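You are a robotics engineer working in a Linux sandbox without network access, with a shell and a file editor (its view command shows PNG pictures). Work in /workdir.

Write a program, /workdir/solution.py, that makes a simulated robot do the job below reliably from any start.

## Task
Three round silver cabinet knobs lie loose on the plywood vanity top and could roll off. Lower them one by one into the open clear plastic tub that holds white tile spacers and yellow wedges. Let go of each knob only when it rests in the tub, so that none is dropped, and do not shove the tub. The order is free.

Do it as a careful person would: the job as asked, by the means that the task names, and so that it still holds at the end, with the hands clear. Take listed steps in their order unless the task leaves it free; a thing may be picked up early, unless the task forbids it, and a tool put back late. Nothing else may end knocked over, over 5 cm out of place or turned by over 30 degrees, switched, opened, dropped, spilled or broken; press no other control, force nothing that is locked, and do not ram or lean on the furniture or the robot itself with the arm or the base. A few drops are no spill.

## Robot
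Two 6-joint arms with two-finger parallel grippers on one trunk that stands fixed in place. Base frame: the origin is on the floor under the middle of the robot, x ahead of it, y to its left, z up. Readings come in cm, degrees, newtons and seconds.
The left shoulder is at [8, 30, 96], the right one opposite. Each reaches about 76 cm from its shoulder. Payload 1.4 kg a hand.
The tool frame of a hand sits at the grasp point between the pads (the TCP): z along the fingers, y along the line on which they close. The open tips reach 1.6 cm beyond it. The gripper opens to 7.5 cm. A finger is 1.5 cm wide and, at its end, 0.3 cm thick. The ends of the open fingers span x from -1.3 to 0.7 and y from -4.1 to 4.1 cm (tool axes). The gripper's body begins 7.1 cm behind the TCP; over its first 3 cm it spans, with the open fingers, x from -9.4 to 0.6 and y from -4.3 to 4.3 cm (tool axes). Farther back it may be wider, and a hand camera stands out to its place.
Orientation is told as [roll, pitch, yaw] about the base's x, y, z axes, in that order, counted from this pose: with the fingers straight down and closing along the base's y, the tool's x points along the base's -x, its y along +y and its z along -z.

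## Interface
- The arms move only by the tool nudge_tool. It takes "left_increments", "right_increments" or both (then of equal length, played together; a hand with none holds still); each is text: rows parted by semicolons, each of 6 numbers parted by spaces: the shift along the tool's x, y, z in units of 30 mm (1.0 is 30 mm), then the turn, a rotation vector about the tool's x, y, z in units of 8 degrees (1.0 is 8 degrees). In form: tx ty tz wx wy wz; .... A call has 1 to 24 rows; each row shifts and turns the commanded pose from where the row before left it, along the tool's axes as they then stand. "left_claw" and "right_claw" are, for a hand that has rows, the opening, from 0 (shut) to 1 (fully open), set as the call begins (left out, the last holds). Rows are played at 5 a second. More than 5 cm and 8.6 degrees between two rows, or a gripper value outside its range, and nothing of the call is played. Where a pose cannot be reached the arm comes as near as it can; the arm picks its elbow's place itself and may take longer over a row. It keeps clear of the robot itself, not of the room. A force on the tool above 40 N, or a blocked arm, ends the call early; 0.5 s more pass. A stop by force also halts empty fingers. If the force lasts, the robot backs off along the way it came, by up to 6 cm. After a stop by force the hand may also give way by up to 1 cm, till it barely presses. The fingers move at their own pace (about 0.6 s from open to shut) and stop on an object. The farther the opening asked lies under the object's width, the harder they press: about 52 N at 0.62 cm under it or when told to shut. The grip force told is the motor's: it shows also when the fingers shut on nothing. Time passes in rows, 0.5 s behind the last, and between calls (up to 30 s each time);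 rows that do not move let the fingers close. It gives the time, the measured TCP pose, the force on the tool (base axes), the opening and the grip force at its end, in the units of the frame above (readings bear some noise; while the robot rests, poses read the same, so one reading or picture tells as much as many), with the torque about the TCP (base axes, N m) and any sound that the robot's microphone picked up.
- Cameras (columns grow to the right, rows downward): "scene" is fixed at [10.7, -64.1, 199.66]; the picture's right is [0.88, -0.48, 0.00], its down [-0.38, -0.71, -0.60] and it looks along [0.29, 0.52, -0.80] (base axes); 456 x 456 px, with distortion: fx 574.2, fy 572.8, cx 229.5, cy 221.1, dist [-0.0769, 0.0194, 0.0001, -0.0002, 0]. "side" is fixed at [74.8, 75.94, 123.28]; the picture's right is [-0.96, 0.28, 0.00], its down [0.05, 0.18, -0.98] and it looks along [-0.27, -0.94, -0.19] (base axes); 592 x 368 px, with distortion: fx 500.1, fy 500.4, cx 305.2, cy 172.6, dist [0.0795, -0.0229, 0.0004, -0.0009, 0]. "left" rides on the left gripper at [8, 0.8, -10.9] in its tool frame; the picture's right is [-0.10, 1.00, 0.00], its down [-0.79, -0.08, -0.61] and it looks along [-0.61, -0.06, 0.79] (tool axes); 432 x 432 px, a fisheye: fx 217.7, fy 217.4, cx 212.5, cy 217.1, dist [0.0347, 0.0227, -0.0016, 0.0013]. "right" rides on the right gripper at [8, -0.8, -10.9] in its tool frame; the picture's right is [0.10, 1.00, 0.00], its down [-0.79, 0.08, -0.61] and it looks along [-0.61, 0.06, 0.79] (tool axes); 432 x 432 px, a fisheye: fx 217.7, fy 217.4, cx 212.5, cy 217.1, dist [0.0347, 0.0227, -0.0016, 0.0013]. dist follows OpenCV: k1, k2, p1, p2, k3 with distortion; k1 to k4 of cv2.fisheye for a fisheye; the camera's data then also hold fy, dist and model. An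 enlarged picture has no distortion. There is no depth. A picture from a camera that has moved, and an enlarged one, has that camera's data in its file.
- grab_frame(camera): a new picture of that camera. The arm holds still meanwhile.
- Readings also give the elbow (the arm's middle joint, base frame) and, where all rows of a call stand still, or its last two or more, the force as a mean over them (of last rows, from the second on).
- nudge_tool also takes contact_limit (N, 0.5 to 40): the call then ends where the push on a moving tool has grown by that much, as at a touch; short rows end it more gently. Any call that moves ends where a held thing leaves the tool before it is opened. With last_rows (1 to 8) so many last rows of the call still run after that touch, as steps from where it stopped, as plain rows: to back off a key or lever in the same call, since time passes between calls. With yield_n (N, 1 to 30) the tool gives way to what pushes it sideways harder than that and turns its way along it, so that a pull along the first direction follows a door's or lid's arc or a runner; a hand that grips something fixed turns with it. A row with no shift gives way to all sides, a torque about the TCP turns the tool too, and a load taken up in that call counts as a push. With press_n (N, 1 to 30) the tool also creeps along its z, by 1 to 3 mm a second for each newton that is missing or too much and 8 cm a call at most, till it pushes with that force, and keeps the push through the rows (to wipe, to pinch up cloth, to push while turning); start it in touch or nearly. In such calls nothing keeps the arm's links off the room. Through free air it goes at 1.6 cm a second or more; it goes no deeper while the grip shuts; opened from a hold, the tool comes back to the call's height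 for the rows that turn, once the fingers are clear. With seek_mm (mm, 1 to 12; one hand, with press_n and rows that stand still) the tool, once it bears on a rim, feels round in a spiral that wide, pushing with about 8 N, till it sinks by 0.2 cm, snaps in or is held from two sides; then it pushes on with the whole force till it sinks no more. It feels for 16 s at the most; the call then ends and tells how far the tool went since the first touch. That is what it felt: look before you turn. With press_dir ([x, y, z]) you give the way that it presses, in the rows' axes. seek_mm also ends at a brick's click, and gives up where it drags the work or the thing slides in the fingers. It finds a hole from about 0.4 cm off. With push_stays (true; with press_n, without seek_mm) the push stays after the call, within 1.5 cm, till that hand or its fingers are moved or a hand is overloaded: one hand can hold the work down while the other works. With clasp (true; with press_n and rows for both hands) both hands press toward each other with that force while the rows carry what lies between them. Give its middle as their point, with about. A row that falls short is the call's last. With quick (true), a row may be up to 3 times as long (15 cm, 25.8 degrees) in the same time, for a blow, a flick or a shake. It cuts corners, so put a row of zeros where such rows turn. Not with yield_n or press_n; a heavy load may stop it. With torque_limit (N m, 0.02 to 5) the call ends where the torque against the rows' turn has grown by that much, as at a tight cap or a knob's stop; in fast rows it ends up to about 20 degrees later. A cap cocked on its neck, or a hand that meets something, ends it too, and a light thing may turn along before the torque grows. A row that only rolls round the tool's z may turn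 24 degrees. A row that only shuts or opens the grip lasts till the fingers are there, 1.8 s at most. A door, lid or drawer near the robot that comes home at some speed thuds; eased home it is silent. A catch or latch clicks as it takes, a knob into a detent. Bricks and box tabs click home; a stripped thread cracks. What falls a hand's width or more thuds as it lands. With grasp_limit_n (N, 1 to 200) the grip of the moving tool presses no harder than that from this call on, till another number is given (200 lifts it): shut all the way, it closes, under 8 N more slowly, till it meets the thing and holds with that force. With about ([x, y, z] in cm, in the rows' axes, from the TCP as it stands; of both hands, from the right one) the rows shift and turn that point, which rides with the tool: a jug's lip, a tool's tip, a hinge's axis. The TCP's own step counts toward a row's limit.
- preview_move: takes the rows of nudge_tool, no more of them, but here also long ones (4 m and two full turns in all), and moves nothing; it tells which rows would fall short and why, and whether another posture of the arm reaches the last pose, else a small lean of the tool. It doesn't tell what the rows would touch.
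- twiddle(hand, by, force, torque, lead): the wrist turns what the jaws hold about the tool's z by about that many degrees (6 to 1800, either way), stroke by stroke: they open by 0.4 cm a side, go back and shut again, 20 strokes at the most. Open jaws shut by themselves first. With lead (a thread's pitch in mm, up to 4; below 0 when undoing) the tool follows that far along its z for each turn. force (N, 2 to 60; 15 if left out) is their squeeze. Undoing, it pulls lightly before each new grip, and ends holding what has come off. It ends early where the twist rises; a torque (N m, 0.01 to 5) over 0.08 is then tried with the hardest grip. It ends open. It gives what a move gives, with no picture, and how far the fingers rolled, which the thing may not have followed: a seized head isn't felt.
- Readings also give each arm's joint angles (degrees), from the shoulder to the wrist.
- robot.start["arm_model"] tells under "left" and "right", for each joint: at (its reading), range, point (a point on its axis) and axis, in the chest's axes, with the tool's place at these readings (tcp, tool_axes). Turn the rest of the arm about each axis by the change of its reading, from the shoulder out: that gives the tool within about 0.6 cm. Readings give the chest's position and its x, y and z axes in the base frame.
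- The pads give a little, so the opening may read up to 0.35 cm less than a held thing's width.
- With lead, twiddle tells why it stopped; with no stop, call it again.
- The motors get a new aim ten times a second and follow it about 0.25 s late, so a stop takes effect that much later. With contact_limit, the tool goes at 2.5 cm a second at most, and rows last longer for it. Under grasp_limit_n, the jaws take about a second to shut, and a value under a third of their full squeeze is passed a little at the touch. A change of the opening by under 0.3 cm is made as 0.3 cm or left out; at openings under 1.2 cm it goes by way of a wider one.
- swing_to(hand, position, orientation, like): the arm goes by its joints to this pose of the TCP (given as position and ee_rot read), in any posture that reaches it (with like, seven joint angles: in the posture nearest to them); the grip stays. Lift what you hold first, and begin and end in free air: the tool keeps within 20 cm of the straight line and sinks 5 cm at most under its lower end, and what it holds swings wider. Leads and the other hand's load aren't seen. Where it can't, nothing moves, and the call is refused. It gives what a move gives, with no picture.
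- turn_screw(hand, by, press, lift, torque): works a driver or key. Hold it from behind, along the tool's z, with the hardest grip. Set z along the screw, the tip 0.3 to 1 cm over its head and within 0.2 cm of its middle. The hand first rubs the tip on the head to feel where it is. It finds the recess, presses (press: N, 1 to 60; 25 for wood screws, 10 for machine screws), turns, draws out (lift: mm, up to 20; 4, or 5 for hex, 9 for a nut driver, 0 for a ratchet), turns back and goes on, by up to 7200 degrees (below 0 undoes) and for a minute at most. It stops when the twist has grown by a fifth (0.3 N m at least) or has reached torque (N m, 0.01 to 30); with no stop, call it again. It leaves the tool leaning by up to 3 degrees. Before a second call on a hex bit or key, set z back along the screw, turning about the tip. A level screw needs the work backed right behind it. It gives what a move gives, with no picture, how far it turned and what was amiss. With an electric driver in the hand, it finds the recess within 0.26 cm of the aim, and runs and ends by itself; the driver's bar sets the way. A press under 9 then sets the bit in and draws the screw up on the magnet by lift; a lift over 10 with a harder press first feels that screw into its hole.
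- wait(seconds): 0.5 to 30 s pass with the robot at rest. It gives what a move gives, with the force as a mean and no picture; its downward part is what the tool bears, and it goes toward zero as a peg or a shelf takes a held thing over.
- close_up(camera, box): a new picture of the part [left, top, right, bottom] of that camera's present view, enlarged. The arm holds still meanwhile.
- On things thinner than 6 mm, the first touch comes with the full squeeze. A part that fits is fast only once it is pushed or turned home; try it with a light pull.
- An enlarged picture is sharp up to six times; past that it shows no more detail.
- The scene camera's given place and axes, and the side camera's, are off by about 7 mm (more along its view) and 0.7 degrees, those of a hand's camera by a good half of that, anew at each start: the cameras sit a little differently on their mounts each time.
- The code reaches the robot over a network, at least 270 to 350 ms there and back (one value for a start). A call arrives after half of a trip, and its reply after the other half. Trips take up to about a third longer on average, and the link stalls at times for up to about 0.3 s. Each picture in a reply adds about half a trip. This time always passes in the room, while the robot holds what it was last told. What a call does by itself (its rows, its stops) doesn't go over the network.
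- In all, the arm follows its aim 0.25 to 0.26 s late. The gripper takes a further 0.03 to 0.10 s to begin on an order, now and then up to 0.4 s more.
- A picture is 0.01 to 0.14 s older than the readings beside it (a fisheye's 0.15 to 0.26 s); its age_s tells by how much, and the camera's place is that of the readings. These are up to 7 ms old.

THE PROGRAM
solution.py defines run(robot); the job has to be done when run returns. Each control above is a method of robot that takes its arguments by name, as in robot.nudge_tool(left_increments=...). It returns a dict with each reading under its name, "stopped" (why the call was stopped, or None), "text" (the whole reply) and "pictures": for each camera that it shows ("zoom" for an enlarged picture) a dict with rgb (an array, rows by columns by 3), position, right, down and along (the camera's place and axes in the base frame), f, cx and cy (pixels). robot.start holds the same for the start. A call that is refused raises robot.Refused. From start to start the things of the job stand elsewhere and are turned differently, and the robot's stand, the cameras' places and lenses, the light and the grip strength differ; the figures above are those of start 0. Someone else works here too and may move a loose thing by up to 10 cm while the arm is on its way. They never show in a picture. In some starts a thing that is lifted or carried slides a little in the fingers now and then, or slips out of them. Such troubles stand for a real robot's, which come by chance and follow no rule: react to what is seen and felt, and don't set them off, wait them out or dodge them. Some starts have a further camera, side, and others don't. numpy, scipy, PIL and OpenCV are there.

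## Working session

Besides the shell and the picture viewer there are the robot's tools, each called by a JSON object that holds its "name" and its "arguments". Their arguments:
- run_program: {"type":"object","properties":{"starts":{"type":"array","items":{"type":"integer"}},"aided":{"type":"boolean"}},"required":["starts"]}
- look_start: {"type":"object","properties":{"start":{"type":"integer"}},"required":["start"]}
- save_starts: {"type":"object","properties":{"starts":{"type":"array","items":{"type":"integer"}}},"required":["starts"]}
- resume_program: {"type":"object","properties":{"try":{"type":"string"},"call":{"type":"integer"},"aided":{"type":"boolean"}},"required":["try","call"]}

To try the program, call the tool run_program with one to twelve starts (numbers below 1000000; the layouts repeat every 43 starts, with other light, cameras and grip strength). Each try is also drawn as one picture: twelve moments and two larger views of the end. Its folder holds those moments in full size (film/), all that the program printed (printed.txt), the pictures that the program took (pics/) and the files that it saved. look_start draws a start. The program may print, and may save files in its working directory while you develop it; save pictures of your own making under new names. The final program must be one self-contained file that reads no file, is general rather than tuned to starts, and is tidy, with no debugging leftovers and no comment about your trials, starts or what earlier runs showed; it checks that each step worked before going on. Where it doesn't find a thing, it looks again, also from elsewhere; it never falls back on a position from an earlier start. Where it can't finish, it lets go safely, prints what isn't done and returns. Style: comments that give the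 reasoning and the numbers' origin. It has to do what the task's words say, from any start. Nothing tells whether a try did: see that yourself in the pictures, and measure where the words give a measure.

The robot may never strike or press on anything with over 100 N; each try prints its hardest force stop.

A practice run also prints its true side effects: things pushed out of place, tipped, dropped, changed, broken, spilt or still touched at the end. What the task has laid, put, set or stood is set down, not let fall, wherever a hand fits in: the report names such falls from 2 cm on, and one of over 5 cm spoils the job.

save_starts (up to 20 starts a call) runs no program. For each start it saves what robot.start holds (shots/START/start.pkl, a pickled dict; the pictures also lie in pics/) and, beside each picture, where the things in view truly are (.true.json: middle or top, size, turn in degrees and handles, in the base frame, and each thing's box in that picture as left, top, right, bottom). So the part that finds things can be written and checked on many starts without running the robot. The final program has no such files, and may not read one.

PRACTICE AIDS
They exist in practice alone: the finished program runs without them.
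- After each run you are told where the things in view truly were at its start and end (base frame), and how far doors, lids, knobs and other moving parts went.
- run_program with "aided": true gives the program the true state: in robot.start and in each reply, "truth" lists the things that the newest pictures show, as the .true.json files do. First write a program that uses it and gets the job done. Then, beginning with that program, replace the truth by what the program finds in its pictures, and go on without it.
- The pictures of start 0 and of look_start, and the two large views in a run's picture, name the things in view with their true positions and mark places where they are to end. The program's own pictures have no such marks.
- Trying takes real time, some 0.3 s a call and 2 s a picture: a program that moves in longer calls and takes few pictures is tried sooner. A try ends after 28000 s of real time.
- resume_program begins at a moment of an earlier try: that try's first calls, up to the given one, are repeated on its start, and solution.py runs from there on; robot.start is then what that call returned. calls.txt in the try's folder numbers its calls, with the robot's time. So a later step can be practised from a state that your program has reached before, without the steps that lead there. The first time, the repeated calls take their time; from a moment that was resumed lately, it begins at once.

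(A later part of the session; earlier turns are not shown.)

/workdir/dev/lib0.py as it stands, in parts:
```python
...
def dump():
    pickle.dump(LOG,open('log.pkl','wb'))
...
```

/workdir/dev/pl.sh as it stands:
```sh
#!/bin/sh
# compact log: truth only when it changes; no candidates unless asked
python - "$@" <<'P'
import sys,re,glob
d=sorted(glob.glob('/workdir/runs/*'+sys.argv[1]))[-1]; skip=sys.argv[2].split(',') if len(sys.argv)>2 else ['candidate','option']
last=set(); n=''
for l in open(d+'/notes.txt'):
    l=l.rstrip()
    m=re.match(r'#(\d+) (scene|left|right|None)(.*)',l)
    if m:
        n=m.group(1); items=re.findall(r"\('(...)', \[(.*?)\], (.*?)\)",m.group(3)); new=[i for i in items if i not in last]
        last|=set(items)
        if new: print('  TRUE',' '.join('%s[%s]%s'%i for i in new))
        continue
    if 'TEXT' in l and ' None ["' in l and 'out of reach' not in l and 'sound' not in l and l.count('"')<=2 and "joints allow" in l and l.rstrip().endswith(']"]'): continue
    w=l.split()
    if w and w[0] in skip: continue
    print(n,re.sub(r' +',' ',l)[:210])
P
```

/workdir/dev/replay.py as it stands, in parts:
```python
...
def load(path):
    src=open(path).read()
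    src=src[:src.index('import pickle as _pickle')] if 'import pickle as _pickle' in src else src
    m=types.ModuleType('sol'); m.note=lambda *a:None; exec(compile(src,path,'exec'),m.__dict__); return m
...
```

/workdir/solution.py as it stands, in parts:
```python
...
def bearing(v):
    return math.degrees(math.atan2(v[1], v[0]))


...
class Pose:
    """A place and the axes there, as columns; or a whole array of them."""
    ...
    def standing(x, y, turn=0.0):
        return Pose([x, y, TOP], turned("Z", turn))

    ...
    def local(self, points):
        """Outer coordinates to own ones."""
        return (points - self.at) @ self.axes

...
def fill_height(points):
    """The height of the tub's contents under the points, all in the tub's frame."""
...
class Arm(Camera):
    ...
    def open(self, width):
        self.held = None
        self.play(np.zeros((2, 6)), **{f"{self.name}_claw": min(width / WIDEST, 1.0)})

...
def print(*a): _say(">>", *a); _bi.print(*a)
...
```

```bash
cd /workdir/dev; export OMP_NUM_THREADS=1; cat rel2.py; python rel2.py 036_start44 036_start50 036_start45 036_start46 036_start47 036_start49 036_start51 036_start53 034_start57 034_start86 034_start95 034_start55 034_start105;  ./pl.sh 036_start44 mount,learnt,shut,rim,via,sight,candidate,pick,box,stayed | cut -c1-170 | head -90
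```

```text
"""releases: true spot in the tub's frame, slant, movement after release"""
from replay import *
m=load('/workdir/solution.py'); rows=[]
for run in sys.argv[1:]:
  for d in sorted(glob.glob('/workdir/runs/'+run+'_*')):
    L=pickle.load(open(d+'/log.pkl','rb')); tub0=None; last=None; drop=None
    for i,e in enumerate(L):
        if e[0]=='note':
            if e[1]=='tub' and tub0 is None: tub0=m.Pose(*e[2][1])
            if e[1]=='drop': drop=e[2]
            continue
        r=e[2]
        if e[0]=='nudge_tool' and any(k.endswith('claw') and abs(v-3.8/7.5)<.01 for k,v in e[1].items()) and last:
            K=lambda T:[t for t in T if 'knob' in t['name']]
            side='left' if 'left_increments' in e[1] else 'right'; p=np.array(r[side+'_position'])
            a=min(K(last),key=lambda t:np.linalg.norm((t['centre']-p)[:2]))
            nxt=[x[2]['truth'] for x in L[i+1:i+6] if x[0]!='note' and 'truth' in x[2]][0]
            b=min(K(nxt),key=lambda t:np.linalg.norm(np.subtract(t['centre'],a['centre'])))
            t=[t for t in last if 'tub' in t['name']][0]; yaw=t['yaw']; yaw+=90*round((m.bearing(tub0.axes[:,0])-yaw)/90)
            tub=m.Pose.standing(*t['centre'][:2],yaw); hand=m.Pose(*drop[1]); 
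            la,lb=tub.local(np.array(a['centre'])),tub.local(np.array(b['centre']))
            # foot of the knob
            ws=m.Pose.stack(m.wedge_poses()); w=ws[np.abs(la[1]-ws.at[:,1]).argmin()]; al,ac,_=w.local(la)
            h=(m.bearing(hand.axes[:,2])-m.bearing((tub@w).axes[:,0])+180)%360-180
            rows.append((np.linalg.norm(lb-la),d.split('/')[-1],drop[0][:2],la[:2],al,ac,h,a['tilt'],b['tilt'],lb-la))
        if 'truth' in r and any('knob' in t['name'] for t in r['truth']) and any('tub' in t['name'] for t in r['truth']): last=r['truth']
rows.sort(key=lambda r:-r[0])
for r in rows: print('%.1f %-12s plan%s true%s along%+.1f across%+.1f head%+4.0f tilt %3d->%3d %s'%r)
  TRUE cab[56.1, 27.4, 90.8]0 cle[61.5, 0.7, 93.5]-90.0 cab[50.3, -3.7, 90.8]0 cab[47.3, 20.5, 90.8]0
11  tub scene <[61.18 0.93 89.6 ] yaw-90 ax[ 0. -0.]> 0.72
14  ways <[47.05 20.73 89.6 ] yaw0 ax[0. 0.]> [('left', None, 1.64), ('right', None, 1.53)]
14  ways <[49.98 -3.46 89.6 ] yaw0 ax[0. 0.]> [('left', None, 1.52), ('right', None, 1.54)]
14  ways <[55.83 27.63 89.6 ] yaw0 ax[0. 0.]> [('left', None, 1.64), ('right', None, -inf)]
14  task <[47.05 20.73 89.6 ] yaw0 ax[0. 0.]> left None [1.5 2.4 2.95] 0 65.20
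14  task <[49.98 -3.46 89.6 ] yaw0 ax[0. 0.]> right None [-3. 2.4 3.26] 0 66.83
14  task <[55.83 27.63 89.6 ] yaw0 ax[0. 0.]> left None [-0.75 -0.8 3.05] 0 61.32
18  tub sight <[62.18 1.17 90.01] yaw-93 ax[ 0.3 -3.4]> 0.71 <[61.18 0.93 89.6 ] yaw-90 ax[ 0. -0.]> <[ 50.09 -3.33 102.09] h11 t49.4> 3.50
22  tub sight <[62.03 0.41 89.33] yaw-93 ax[ 1.1 -0.3]> 0.71 <[61.18 0.93 89.6 ] yaw-93 ax[ 0. -0.]> <[50.33 -3.16 95.59] h11 t48.7> 0.62
32 >> Setback: the fingers did not close squarely on the knob.
  TRUE cab[50.4, -3.7, 90.9]0
43  tub scene <[61.18 0.93 89.6 ] yaw-90 ax[ 0. -0.]> 0.72
46  ways <[47.05 20.73 89.6 ] yaw0 ax[0. 0.]> [('left', None, 1.71), ('right', None, 1.55)]
46  ways <[50.1 -3.44 89.6 ] yaw0 ax[0. 0.]> [('left', None, 1.36), ('right', None, 1.42)]
46  ways <[55.83 27.64 89.6 ] yaw0 ax[0. 0.]> [('left', None, 1.71), ('right', None, -inf)]
46  task <[47.05 20.73 89.6 ] yaw0 ax[0. 0.]> left None [ 0. -0.8 2.95] 0 61.65
46  task <[50.1 -3.44 89.6 ] yaw0 ax[0. 0.]> right None [-2.25 2.4 3.17] 1 66.50
46  task <[55.83 27.64 89.6 ] yaw0 ax[0. 0.]> left None [2.25 2.4 3.04] 0 65.50
  TRUE cab[56.1, 27.1, 92.2]1
62  held [-0.34 -0. -0.01] 1.09 0.35 3.02
62  ways <[47.05 20.73 89.6 ] yaw0 ax[0. 0.]> [('left', None, 1.75), ('right', None, 1.55)]
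62  ways <[50.1 -3.44 89.6 ] yaw0 ax[0. 0.]> [('left', None, 1.36), ('right', None, 1.42)]
62  drop [2.25 2.4 3.04] <[63.39 -1.42 93.07] h-18 t53.5> <[ 63.29 -1.36 100.83] h-19 t60.3> 0.63
  TRUE cab[55.7, 1.3, 101.7]20
65  held [-0.3 0. -0.08] 0.03 0.37 3.02
66  tub sight <[61.44 0.89 89.62] yaw-88 ax[0.2 0.3]> 0.74 <[61.18 0.93 89.6 ] yaw-93 ax[ 0. -0.]> <[ 55.53 1.44 100.91] h-19 t59.9> 1.50
66  ways <[47.05 20.73 89.6 ] yaw0 ax[0. 0.]> [('left', None, 1.68), ('right', None, 1.55)]
66  ways <[50.1 -3.44 89.6 ] yaw0 ax[0. 0.]> [('left', None, 1.39), ('right', None, 1.57)]
66  drop [2.25 2.4 3.04] <[63.63 -1.25 93.04] h-18 t52.0> <[ 63.54 -1.19 100.8 ] h-19 t58.8> 0.43
  TRUE cab[63.6, -1.7, 102.0]19
68  tub sight <[60.88 1.13 89.86] yaw-88 ax[-0.5 0.1]> 0.74 <[61.18 0.93 89.6 ] yaw-88 ax[ 0. -0.]> <[ 63.27 -1.26 101.23] h-19 t59.3> 0.87
68  drop [2.25 2.4 3.04] <[63.62 -1.23 93.01] h-18 t50.5> <[ 63.53 -1.17 100.77] h-19 t57.3> 0.49
  TRUE cab[63.7, -1.4, 99.3]15
71  tub sight <[61.34 0.89 89.53] yaw-88 ax[-0.2 -0.2]> 0.72 <[61.18 0.93 89.6 ] yaw-88 ax[ 0. -0.]> <[63.68 -1.2 98.27] h-19 t55.0> 0.00
  TRUE cab[63.9, -1.5, 97.0]13
73  tub sight <[61.12 0.91 89.62] yaw-88 ax[ 0.5 -0.2]> 0.75 <[61.18 0.93 89.6 ] yaw-88 ax[ 0. -0.]> <[63.68 -1.18 96.03] h-18 t52.8> 0.00
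74  held [-0.32 -0.01 -0.04] 0.28 0.28 3.02
74  lower [63.69 -1.14 96.02] [ 0.1 0.1 -0.29] 2.96 0.00
74  lower [63.61 -1.13 95.23] [ 0.17 0.09 -0.49] 2.18 -0.04
74  lower [63.63 -1.09 94.43] [ 0.14 0.06 -0.41] 1.38 0.00
74  lower [63.48 -0.97 93.41] [ 0.27 -0.05 0.15] 0.39 -0.15
74  lower [63.52 -1.01 93.46] [ 0.23 -0.02 -0.1 ] 0.44 -0.09
74  lower [63.5 -1.01 93.02] [ 0.24 -0. 0.14] -0.00 -0.05
74  lower [63.46 -0.97 92.82] [ 0.27 -0.04 0.13] -0.19 -0.04
74  lower [63.55 -1.02 92.95] [ 0.17 0.01 -0.19] -0.07 0.03
74  lower [63.57 -1.01 92.83] [ 0.15 0.01 -0.27] -0.19 0.02
74  lower [63.59 -0.99 92.65] [ 0.12 -0.01 -0.29] -0.37 0.03
74  lower [63.62 -1.03 92.51] [ 0.08 0.04 -0.36] -0.50 0.07
74  lower [63.63 -1.04 92.54] [ 0.06 0.05 -0.58] -0.48 0.10
74  lower [63.63 -1.04 92.5 ] [ 0.05 0.06 -0.75] -0.51 0.10
74  lower [63.95 -1.23 92.54] [-0.29 0.26 -0.98] -0.49 0.48
  TRUE cab[65.1, -1.7, 93.0]19
90  stowed <[64.19 -1.32 92.43] yaw-15 ax[-11.3 3.7]> <[64.53 -1.34 91.86] yaw0 ax[5.7 0.4]> 0.37
91  look 0
98  tub scene <[61.16 0.9 89.6 ] yaw-90 ax[ 0. -0.]> 0.43
100  ways <[47.05 20.73 89.6 ] yaw0 ax[0. 0.]> [('left', None, 1.21), ('right', None, 1.27)]
100  ways <[50.1 -3.43 89.6 ] yaw0 ax[0. 0.]> [('left', None, 1.15), ('right', None, 1.27)]
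100  task <[47.05 20.73 89.6 ] yaw0 ax[0. 0.]> right None [-2.25 2.4 3.17] 0 66.44
100  task <[50.1 -3.43 89.6 ] yaw0 ax[0. 0.]> right None [ 0.75 -0. 3.02] 1 62.92
  TRUE cab[47.1, 20.3, 91.0]0
117  held [-0.18 0.04 -0.23] 0.42 0.38 3.02
117  ways <[50.1 -3.43 89.6 ] yaw0 ax[0. 0.]> [('left', None, 1.15), ('right', None, 1.29)]
117  drop [-2.25 2.4 3.17] <[63.61 3.27 93.01] h19 t50.5> <[ 63.53 3.22 100.64] h20 t57.1> 1.36
  TRUE cab[55.1, 0.5, 102.1]12
121  held [-0.18 0.04 -0.21] 0.61 0.32 3.02
122  tub sight <[61.95 0.25 89.36] yaw-92 ax[0.1 0. ]> 0.61 <[61.18 0.93 89.6 ] yaw-88 ax[ 0. -0.]> <[ 55.75 0.4 100.96] h20 t57.0> 1.50
122  ways <[50.1 -3.43 89.6 ] yaw0 ax[0. 0.]> [('left', None, 1.22), ('right', None, 1.28)]
122  drop [-2.25 2.4 3.17] <[63.81 3.07 93.08] h9 t53.5> <[ 63.72 3.01 100.71] h11 t59.7> 1.16
  TRUE cab[63.8, 2.5, 101.9]15
125  tub sight <[60.85 1.46 89.84] yaw-92 ax[-0.8 -1.1]> 0.52 <[61.18 0.93 89.6 ] yaw-92 ax[ 0. -0.]> <[ 63.72 3.09 100.99] h11 t59.7> 0.90
125  drop [-2.25 2.4 3.17] <[63.75 3.07 92.97] h19 t49.0> <[ 63.67 3.02 100.61] h20 t55.6> 1.19
  TRUE cab[63.6, 2.8, 99.0]9
128  tub sight <[61.3 0.86 89.42] yaw-93 ax[0.9 0.4]> 0.53 <[61.18 0.93 89.6 ] yaw-92 ax[ 0. -0.]> <[63.75 3.07 97.79] h20 t52.9> 0.00
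  TRUE cab[63.7, 2.7, 96.9]6
130  tub sight <[61.24 0.96 89.67] yaw-93 ax[-0.2 0.5]> 0.62 <[61.18 0.93 89.6 ] yaw-93 ax[ 0. -0.]> <[63.71 3.05 95.84] h20 t51.5> 0.00
131  held [-0.19 0.04 -0.2 ] 0.59 0.39 3.02
131  lower [63.66 2.98 95.79] [ 0.19 -0.07 -0.2 ] 2.75 0.00
131  lower [63.57 2.89 94.76] [ 0.28 0.01 -0.09] 1.75 -0.05
131  lower [63.68 2.98 94.3 ] [ 0.16 -0.09 -0.21] 1.30 0.03
131  lower [63.58 2.93 93.56] [ 0.25 -0.04 0.09] 0.58 -0.03
131  lower [63.51 2.85 92.91] [0.32 0.03 0.54] -0.05 -0.09
131  lower [63.73 2.96 92.71] [ 0.09 -0.07 0.54] -0.27 0.13
131  lower [63.72 2.95 93.38] [ 0.1 -0.07 -0.32] 0.39 0.09
131  lower [63.67 2.93 93.05] [ 0.14 -0.05 -0.2 ] 0.08 0.02
131  lower [63.74 2.94 92.58] [ 0.06 -0.07 0.07] -0.39 0.09
131  lower [63.64 2.93 92.58] [ 0.16 -0.07 -0.12] -0.39 -0.00
131  lower [63.86 3.06 92.33] [-0.08 -0.2 -0.08] -0.65 0.26
  TRUE cab[65.0, -1.5, 92.8]10 cab[64.6, 2.7, 93.2]11
145  stowed <[63.85 3.1 92.21] yaw-31 ax[-3.3 -2. ]> <[64.05 3.05 92.03] yaw0 ax[ 9.3 -4. ]> 0.56
```

```bash
cd /workdir/dev; export OMP_NUM_THREADS=1; cat td3.py; python rel2.py 034 036 032 028 027 | head -40
```

```text
"""touchdowns of runs with the creep criterion"""
import sys,re,glob,numpy as np
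for run in sys.argv[1:]:
  for d in sorted(glob.glob('/workdir/runs/'+run+('_*' if '_' not in run else ''))):
    print(d.split('/')[-1]); cur=[]; drop=''; 
    def flush(tail=''):
        if cur:
            print('  ',drop,'|',' '.join('%.1f:%.2f'%(g,c) for z,g,c in cur[-5:]),'lz %.1f/%.1f'%(cur[-1][0],np.median([c[0] for c in cur])),tail)
        cur.clear()
    for l in open(d+'/notes.txt'):
        w=l.split()
        if w and w[0]=='drop':
            flush(); m=re.search(r'\[(.*?)\].*?(h-?\d+ t\d+)',l); drop='%s %s sc %s'%(np.array(m.group(1).split(),float)[:2],m.group(2),w[-1])
        if w and w[0]=='lower':
            g=re.findall(r'\[(.*?)\]',l); cur.append((float(g[1].split()[2]),float(w[-2]),float(w[-1])))
        if w and w[0]=='stowed':
            g=[np.array(x.split(),float) for x in re.findall(r'<\[(.*?)\]',l)]; flush('settle %s q %s'%((g[1]-g[0]).round(1),w[-1]))
        if w and w[0]=='>>' and 'of 3' not in l: flush(); print('    ',l.strip())
3.1 036_start53  plan[ 3. -0.] true[3.2  0.03] along+3.2 across+0.1 head +28 tilt 109->103 [-3.02 -0.71 -0.5 ]
2.0 027_start3   plan[-2.25 -2.4 ] true[-2.42 -2.52] along+2.8 across+0.2 head +73 tilt   9-> 46 [-0.49 -1.27 -1.5 ]
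1.8 036_start44  plan[ 0.75 -0.  ] true[0.8 0.4] along+0.8 across+0.4 head +91 tilt   6-> 87 [-0.5  1.1 -1.4]
1.6 032_start48  plan[-3.75 -3.2 ] true[-3.81 -3.26] along+4.2 across+1.0 head +12 tilt  18-> 16 [-0.75 -0.96 -1.  ]
1.3 027_start4   plan[3.75 4.  ] true[3.95 3.84] along+4.2 across-1.0 head +14 tilt  90->142 [-0.26 -0.66 -1.1 ]
1.3 032_start57  plan[0.  3.2] true[3.42 2.21] along-3.8 across+0.2 head-170 tilt   4->  7 [ 0.26  0.42 -1.2 ]
1.2 027_start2   plan[-0.75 -2.4 ] true[-0.75 -2.6 ] along+1.1 across+0.2 head +94 tilt  13-> 14 [ 0.02 -1.14 -0.5 ]
1.2 032_start43  plan[-3.   3.2] true[-2.84  3.41] along+2.5 across-1.0 head -79 tilt  19-> 14 [ 0.24  0.92 -0.7 ]
1.1 032_start43  plan[2.25 0.8 ] true[2.25 0.76] along+2.2 across+0.8 head +83 tilt  14->  7 [ 0.27  0.42 -1.  ]
1.0 036_start44  plan[2.25 2.4 ] true[2.2 2.7] along-2.6 across-0.3 head-108 tilt  11-> 19 [ 0.2  0.9 -0.5]
1.0 028_start17  plan[-2.25 -2.4 ] true[-2.76 -3.29] along+3.1 across+1.0 head +75 tilt   1-> 20 [ 0.09 -0.99 -0.3 ]
0.9 032_start52  plan[ 3. -4.] true[ 3.14 -4.09] along+3.6 across+0.7 head -18 tilt  21-> 23 [ 0.18  0.71 -0.6 ]
0.9 032_start43  plan[-1.5  0.8] true[-1.58  1.09] along-1.6 across+1.0 head +93 tilt   6->  7 [ 0.16 -0.89 -0.2 ]
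0.9 036_start50  plan[-2.25 -2.4 ] true[-2.38 -2.44] along+2.7 across+0.1 head  +8 tilt  13-> 20 [-0.26 -0.78 -0.4 ]
0.9 034_start86  plan[0.75 4.  ] true[1.04 3.78] along+1.3 across-1.0 head +90 tilt  21->  7 [-0.1  -0.01 -0.9 ]
0.9 034_start95  plan[0.75 2.4 ] true[1.01 2.54] along-1.4 across-0.1 head-178 tilt  11->  7 [ 0.71 -0.38 -0.4 ]
0.9 036_start47  plan[2.25 0.8 ] true[2.21 1.03] along+2.2 across+1.1 head +17 tilt   2-> 22 [ 0.31  0.74 -0.3 ]
0.8 034_start105 plan[0.  3.2] true[0.1 3.4] along-0.5 across-1.0 head -84 tilt  20->  6 [-0.2  0.4 -0.7]
0.8 032_start48  plan[-0.75 -0.  ] true[-1.07  0.09] along-1.1 across+0.1 head+172 tilt   9->  7 [-0.66  0.11 -0.4 ]
0.7 036_start47  plan[-0.75 -2.4 ] true[-0.55 -1.76] along+0.9 across-0.6 head -88 tilt  19->  7 [ 0.42 -0.47 -0.4 ]
0.7 027_start10  plan[1.5 1.6] true[1.61 2.09] along-2.0 across+0.3 head-106 tilt   4->  7 [ 0.06  0.53 -0.4 ]
0.6 036_start44  plan[-2.25  2.4 ] true[-2.1  2.5] along+1.7 across-0.1 head -71 tilt   4-> 11 [ 0.1  0.6 -0.2]
0.6 028_start12  plan[ 1.5 -1.6] true[ 0.96 -1.9 ] along-0.6 across-0.5 head+111 tilt   7-> 12 [ 0.22 -0.52 -0.2 ]
0.6 034_start95  plan[ 2.25 -4.  ] true[ 2.23 -3.82] along+2.7 across+1.0 head -28 tilt  16-> 21 [ 0.08  0.5  -0.3 ]
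0.6 028_start13  plan[2.25 4.  ] true[2.54 4.07] along+2.8 across-0.8 head +30 tilt  17-> 33 [ 0.04 -0.5  -0.3 ]
0.5 027_start1   plan[-0.75 -0.8 ] true[-0.7 -0.5] along-0.7 across-0.5 head +94 tilt   4->  7 [-0.3  0.2 -0.4]
0.5 032_start52  plan[3.  0.8] true[3.27 0.91] along+3.2 across+1.0 head  -6 tilt   7-> 29 [ 0.09  0.4  -0.3 ]
0.5 027_start8   plan[-1.5 -2.4] true[-1.44 -2.85] along+1.8 across+0.5 head +83 tilt   1-> 14 [-0.01 -0.42 -0.2 ]
0.5 028_start18  plan[ 1.5 -0.8] true[ 1.72 -0.84] along+1.7 across-0.8 head -77 tilt 108->116 [ 0.21 -0.29 -0.3 ]
0.5 032_start55  plan[ 2.25 -0.  ] true[ 1.95 -0.25] along+2.0 across-0.2 head -80 tilt   3->  7 [ 0.41 -0.06 -0.2 ]
0.4 034_start105 plan[ 2.25 -0.  ] true[ 2.2 -0. ] along+2.2 across+0.1 head +83 tilt  11->  7 [-0.1  0.3 -0.3]
0.4 036_start45  plan[ 1.5 -3.2] true[ 1.87 -3.25] along-1.5 across+0.8 head+162 tilt   6-> 16 [ 0.19  0.36 -0.1 ]
0.4 027_start10  plan[-0.75 -1.6 ] true[-0.87 -1.04] along-0.8 across-1.1 head +85 tilt  10->  7 [ 0.19 -0.36 -0.1 ]
0.4 034_start95  plan[ 3.75 -0.  ] true[3.79 0.23] along+3.8 across+0.4 head -16 tilt  13->  7 [ 0.1  0.  -0.4]
0.4 034_start55  plan[0.75 0.8 ] true[0.6  0.94] along+0.6 across+1.0 head -90 tilt   3->  6 [-0.35 -0.07 -0.2 ]
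0.4 027_start8   plan[-0.75  1.6 ] true[-0.81  1.16] along-0.8 across+1.1 head -87 tilt   9->  6 [ 0.08  0.35 -0.2 ]
0.4 032_start62  plan[ 0. -0.] true[-0.1  0.3] along-0.1 across+0.3 head +85 tilt   8->  7 [-0.2 -0.2 -0.3]
0.4 032_start55  plan[ 0.75 -2.4 ] true[ 0.17 -3.31] along+0.2 across+0.9 head +92 tilt  20->  7 [ 0.32 -0.02 -0.2 ]
0.4 028_start15  plan[-0.75 -0.  ] true[-0.59  0.22] along-0.6 across+0.2 head+100 tilt   2->  7 [-0.11 -0.2  -0.3 ]
0.4 034_start86  plan[ 2.25 -0.  ] true[2.4  0.07] along+2.4 across+0.2 head +83 tilt  12->  7 [-0.11  0.19 -0.3 ]Exception ignored on flushing sys.stdout:
BrokenPipeError: [Errno 32] Broken pipe
```

```bash
cd /workdir/dev; export OMP_NUM_THREADS=1; cat > td4.py <<'E'
"""touchdown sequences with the true gap (true knob centre over the model wedges of the true tub)"""
from replay import *
m=load('/workdir/solution.py'); OUT=[]
for run in sys.argv[1:]:
  for d in sorted(glob.glob('/workdir/runs/'+run+('_*' if '_' not in run else ''))):
    L=pickle.load(open(d+'/log.pkl','rb')); tub0=None; cur=[]; last=None; k=0; n=0; stow=None
    for i,e in enumerate(L):
        if e[0]!='note':
            n+=1; r=e[2]
            if 'truth' in r and any('knob' in t['name'] for t in r['truth']): last=r['truth']
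            if any('tub' in t['name'] for t in r.get('truth',[])): tt=[t for t in r['truth'] if 'tub' in t['name']][0]
            if e[0]=='nudge_tool': side='left' if 'left_increments' in e[1] else 'right'; rr=r
            continue
        if e[1]=='tub' and tub0 is None: tub0=m.Pose(*e[2][1])
        if e[1]=='drop': cur=[]; drop=e[2]
        if e[1]=='lower':
            at,lead,gap,creep=e[2]
            a=min([t for t in last if 'knob' in t['name']],key=lambda t:np.linalg.norm((t['centre']-at)[:2]))
            cur.append((gap,creep,lead[2],*a['centre'],a['tilt'],at[2],rr[side+'_force'][2],rr[side+'_ee_rot'][1],*lead[:2]))
        if e[1]=='stowed' and cur:
            kn=m.Pose(*e[2][0]); yaw=tt['yaw']; yaw+=90*round((m.bearing(tub0.axes[:,0])-yaw)/90); tub=m.Pose.standing(*tt['centre'][:2],yaw)
            ang=np.radians(np.arange(0,360,6)); pts=np.vstack([np.c_[r*np.cos(ang),np.sin(ang)*r,0*ang+h] for r,h in [(1.35,0),(0.9,0),(0.45,0),(1.47,.2),(1.58,.4),(1.38,.8),(.79,2.5)]])
            A=np.array(cur); tg=[]
            for row in A:
                c=row[3:6]; P=tub.local(c+(pts-[0,0,1.25])@kn.axes.T); tg.append((P[:,2]-m.fill_height(P)).min())
            A=np.c_[A,tg]; OUT.append((d[14:],n,drop[0],A,(m.bearing(m.Pose(*drop[1]).axes[:,2])-yaw+180)%360-180))
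            s=A[:,0]<1.0
            print(d[14:],n,drop[0][:2],'h%.0f'%OUT[-1][-1]); 
            for nm,c in (('est ',0),('true',-1),('cmd ',None),('creep',1),('leadz',2)):
                v=A[s,c] if c is not None else A[s,0]+A[s,2]
                print('   %-6s'%nm,' '.join('%5.2f'%x for x in v))
            cur=[]
pickle.dump(OUT,open('/tmp/td4.pkl','wb'))
E
python td4.py 036 034 | head -150
```

```text
036_start44 91 [2.25 2.4 ] h72
   est     0.39  0.44 -0.00 -0.19 -0.07 -0.19 -0.37 -0.50 -0.48 -0.51 -0.49
   true    0.66  0.79  0.39  0.06  0.29  0.19 -0.01 -0.11 -0.11 -0.11 -0.22
   cmd     0.54  0.33  0.14 -0.06 -0.26 -0.46 -0.66 -0.86 -1.06 -1.26 -1.48
   creep  -0.15 -0.09 -0.05 -0.04  0.03  0.02  0.03  0.07  0.10  0.10  0.48
   leadz   0.15 -0.10  0.14  0.13 -0.19 -0.27 -0.29 -0.36 -0.58 -0.75 -0.98
036_start44 146 [-2.25  2.4 ] h109
   est     0.58 -0.05 -0.27  0.39  0.08 -0.39 -0.39 -0.65
   true    0.77  0.08 -0.23  0.47  0.17 -0.23 -0.23 -0.55
   cmd     0.67  0.49  0.28  0.07 -0.12 -0.32 -0.51 -0.73
   creep  -0.03 -0.09  0.13  0.09  0.02  0.09 -0.00  0.26
   leadz   0.09  0.54  0.54 -0.32 -0.20  0.07 -0.12 -0.08
036_start44 207 [ 0.75 -0.  ] h89
   est     0.73  0.53  0.29
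   true    0.48  0.19  0.01
   cmd     0.54  0.29  0.10
   creep   0.00  0.04  0.32
   leadz  -0.19 -0.24 -0.19
036_start45 64 [ 3. -0.] h-19
   est     0.58  0.66  0.51  0.54  0.02  0.03 -0.24
   true    0.81  0.91  0.70  0.70  0.20  0.20 -0.03
   cmd     0.57  0.36  0.14 -0.06 -0.24 -0.44 -0.65
   creep  -0.11 -0.02 -0.01  0.03  0.03  0.05  0.22
   leadz  -0.01 -0.30 -0.37 -0.60 -0.26 -0.47 -0.42
036_start45 133 [ 1.5 -3.2] h-20
   est     0.35  0.21 -0.13 -0.38
   true    0.68  0.48  0.19 -0.07
   cmd     0.21  0.02 -0.17 -0.39
   creep   0.00  0.06 -0.01  0.36
   leadz  -0.14 -0.20 -0.04 -0.01
036_start45 189 [-0.75  1.6 ] h0
   est     0.32  0.29  0.11 -0.20 -0.22 -0.22 -0.21
   true    0.31  0.42  0.22 -0.07 -0.08 -0.08 -0.05
   cmd     0.33  0.13 -0.08 -0.27 -0.48 -0.68 -0.87
   creep   0.00  0.05  0.06  0.10  0.06  0.10  0.19
   leadz   0.01 -0.16 -0.19 -0.07 -0.26 -0.46 -0.66
036_start46 80 [-2.25 -2.4 ] h-109
   est     0.95  0.60  0.19  0.17  0.15 -0.15 -0.18
   true    1.04  0.63  0.23  0.23  0.23 -0.07 -0.06
   cmd     0.54  0.23  0.04 -0.16 -0.36 -0.56 -0.76
   creep   0.03  0.00 -0.00  0.00  0.04  0.02  0.16
   leadz  -0.41 -0.38 -0.15 -0.33 -0.51 -0.40 -0.58
036_start46 168 [ 3. -0.] h-21
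   est     0.69  0.60  0.40  0.47  0.27  0.22 -0.35
   true    0.86  0.86  0.76  0.76  0.58  0.06 -0.06
   cmd     0.73  0.50  0.30  0.10 -0.10 -0.30 -0.50
   creep  -0.02 -0.03 -0.07  0.04  0.02  0.15  0.16
   leadz   0.04 -0.09 -0.10 -0.36 -0.37 -0.51 -0.15
036_start46 226 [-1.5  1.6] h-99
   est     0.72  0.35  0.38 -0.01 -0.35 -0.32 -0.35 -0.38
   true    0.98  0.69  0.69  0.29  0.01 -0.01 -0.01  0.01
   cmd     0.25  0.01 -0.19 -0.40 -0.60 -0.80 -1.00 -1.20
   creep   0.08 -0.01  0.01  0.09  0.13  0.09  0.09  0.18
   leadz  -0.47 -0.34 -0.57 -0.39 -0.25 -0.48 -0.65 -0.82
036_start47 71 [2.25 0.8 ] h15
   est     0.50  0.13  0.09  0.03  0.05 -0.11 -0.11 -0.15 -0.11
   true    0.65  0.16  0.17  0.15  0.15 -0.05 -0.05 -0.07 -0.07
   cmd     0.46  0.26  0.06 -0.14 -0.34 -0.54 -0.74 -0.94 -1.14
   creep  -0.15 -0.15 -0.14  0.00  0.06  0.04  0.05  0.15  0.19
   leadz  -0.04  0.13 -0.02 -0.16 -0.38 -0.42 -0.62 -0.78 -1.03
036_start47 130 [-2.25  2.4 ] h110
   est     0.49  0.54  0.15  0.16 -0.08 -0.09 -0.12
   true    0.62  0.63  0.23  0.23  0.03  0.03 -0.07
   cmd     0.49  0.29  0.09 -0.11 -0.33 -0.53 -0.71
   creep  -0.05  0.00 -0.04 -0.00 -0.02  0.02  0.19
   leadz   0.00 -0.25 -0.07 -0.27 -0.24 -0.44 -0.60
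036_start47 198 [-0.75 -2.4 ] h90
   est     0.86  0.59  0.46  0.05 -0.03 -0.05 -0.05
   true    0.80  0.60  0.42  0.01  0.02 -0.08 -0.05
   cmd     0.66  0.36  0.16 -0.05 -0.25 -0.45 -0.64
   creep   0.07  0.08  0.13  0.00  0.12  0.15  0.38
   leadz  -0.20 -0.23 -0.30 -0.10 -0.22 -0.40 -0.59
036_start49 170 [0.75 3.2 ] h92
   est     0.39  0.34  0.24 -0.15 -0.25 -0.30 -0.33 -0.30 -0.34
   true    0.61  0.61  0.41  0.11  0.01  0.01  0.01  0.01 -0.00
   cmd     0.17 -0.03 -0.23 -0.42 -0.62 -0.82 -1.02 -1.22 -1.43
   creep   0.00  0.00 -0.02 -0.01  0.00  0.00  0.13  0.15  0.27
   leadz  -0.22 -0.37 -0.47 -0.27 -0.37 -0.52 -0.69 -0.93 -1.09
036_start49 224 [ 0. -0.] h92
   est     0.80  0.44  0.04  0.08 -0.02
   true    0.71  0.41  0.01  0.01 -0.08
   cmd     0.27  0.01 -0.18 -0.38 -0.59
   creep   0.06  0.10  0.04  0.04  0.19
   leadz  -0.53 -0.43 -0.22 -0.46 -0.58
036_start50 65 [-2.25  2.4 ] h165
   est     0.76  0.38  0.35 -0.01 -0.02 -0.05 -0.29 -0.30 -0.29 -0.35
   true    1.00  0.60  0.60  0.20  0.20  0.20 -0.00 -0.02 -0.12 -0.13
   cmd     0.55  0.30  0.10 -0.09 -0.29 -0.49 -0.69 -0.89 -1.09 -1.30
   creep   0.03  0.02  0.03 -0.00 -0.01  0.02  0.04  0.10  0.13  0.23
   leadz  -0.21 -0.08 -0.25 -0.08 -0.27 -0.44 -0.40 -0.59 -0.80 -0.95
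036_start50 125 [-2.25 -2.4 ] h-174
   est     0.88  0.89  0.40  0.38 -0.12 -0.07 -0.34 -0.31 -0.34 -0.38
   true    1.24  1.14  0.64  0.62  0.14  0.14 -0.08 -0.08 -0.09 -0.09
   cmd     0.56  0.27 -0.02 -0.22 -0.42 -0.62 -0.81 -1.01 -1.22 -1.42
   creep  -0.03  0.00  0.03  0.07 -0.01 -0.00  0.03  0.04  0.14  0.20
   leadz  -0.32 -0.62 -0.42 -0.60 -0.30 -0.55 -0.48 -0.71 -0.88 -1.04
036_start50 191 [ 0. -0.] h176
   est     0.57 -0.03  0.43 -0.00 -0.04
   true    0.51 -0.09  0.42 -0.06 -0.05
   cmd     0.44  0.24  0.04 -0.16 -0.36
   creep  -0.02 -0.02  0.10  0.13  0.25
   leadz  -0.13  0.27 -0.39 -0.16 -0.32
036_start51 66 [ 3. -0.] h-12
   est     0.32  0.28  0.29 -0.03 -0.06 -0.32 -0.31 -0.30 -0.29
   true    0.58  0.48  0.48  0.18  0.08 -0.04 -0.04 -0.04 -0.06
   cmd     0.33  0.13 -0.07 -0.27 -0.47 -0.67 -0.87 -1.07 -1.27
   creep  -0.03 -0.00  0.02 -0.03  0.01  0.07  0.09  0.12  0.31
   leadz   0.01 -0.15 -0.36 -0.24 -0.41 -0.35 -0.56 -0.77 -0.98
036_start51 125 [-0.75  1.6 ] h-90
   est     0.25  0.25  0.08  0.13 -0.23 -0.23
   true    0.36  0.46  0.26  0.26  0.06 -0.01
   cmd     0.43  0.23  0.03 -0.17 -0.39 -0.57
   creep   0.01  0.00 -0.01  0.07  0.08  0.29
   leadz   0.18 -0.02 -0.06 -0.30 -0.15 -0.34
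036_start51 180 [-1.5 -2.4] h-100
   est     0.45  0.41  0.34  0.02  0.02 -0.02 -0.07 -0.06
   true    0.48  0.38  0.38  0.08  0.08 -0.02 -0.02 -0.01
   cmd     0.75  0.55  0.34  0.14 -0.06 -0.26 -0.46 -0.65
   creep  -0.03  0.03 -0.04  0.04 -0.01  0.04  0.05  0.22
   leadz   0.29  0.14  0.01  0.12 -0.08 -0.23 -0.39 -0.59
036_start53 112 [-0.75  2.4 ] h96
   est     0.89  0.50  0.50  0.09  0.10  0.05  0.09  0.05
   true    0.81  0.41  0.41  0.01  0.01  0.01  0.01  0.02
   cmd     0.60  0.32  0.11 -0.08 -0.28 -0.48 -0.68 -0.88
   creep   0.00  0.01  0.04  0.03  0.05  0.08  0.10  0.23
   leadz  -0.28 -0.18 -0.38 -0.17 -0.38 -0.53 -0.77 -0.93
036_start53 199 [ 3. -0.] h26
   est     0.68  0.57  0.16  0.07  0.06
   true    0.60  0.50  0.10  0.00  0.00
   cmd     0.24  0.02 -0.20 -0.40 -0.59
   creep   0.00  0.00 -0.02  0.00  0.24
   leadz  -0.44 -0.55 -0.36 -0.47 -0.64
036_start53 282 [2.25 4.8 ] h85
   est     0.63  0.63  0.15  0.13 -0.02  0.01 -0.03 -0.12
   true    0.67  0.67  0.17  0.18  0.07  0.07  0.07 -0.04
   cmd     0.21 -0.00 -0.20 -0.40 -0.60 -0.80 -1.00 -1.21
   creep   0.05  0.05  0.00  0.01  0.06  0.07  0.14  0.35
   leadz  -0.43 -0.64 -0.35 -0.53 -0.58 -0.81 -0.97 -1.10
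034_start105 71 [ 2.25 -0.  ] h81
   est     0.83  0.85  0.76  0.01  0.01 -0.06  0.04 -0.05 -0.04
   true    0.87  0.87  0.65 -0.03 -0.03 -0.03  0.07 -0.04 -0.04
   cmd     1.03  0.75  0.46  0.23  0.02 -0.17 -0.37 -0.58 -0.78
   creep  -0.09 -0.04  0.12  0.00  0.02 -0.06 -0.00  0.11  0.19
   leadz   0.19 -0.10 -0.30  0.22  0.01 -0.11 -0.41 -0.53 -0.74
034_start105 137 [0.  3.2] h96
   est     0.83  0.86  0.97  0.62  0.48  0.34  0.26
   true    0.98  1.08  1.08  0.78  0.68  0.58  0.37
   cmd     1.15  0.87  0.59  0.27  0.07 -0.13 -0.35
   creep  -0.04 -0.06 -0.02 -0.00 -0.03  0.03  0.40
   leadz   0.32  0.01 -0.38 -0.35 -0.41 -0.47 -0.61Exception ignored on flushing sys.stdout:
BrokenPipeError: [Errno 32] Broken pipe
```

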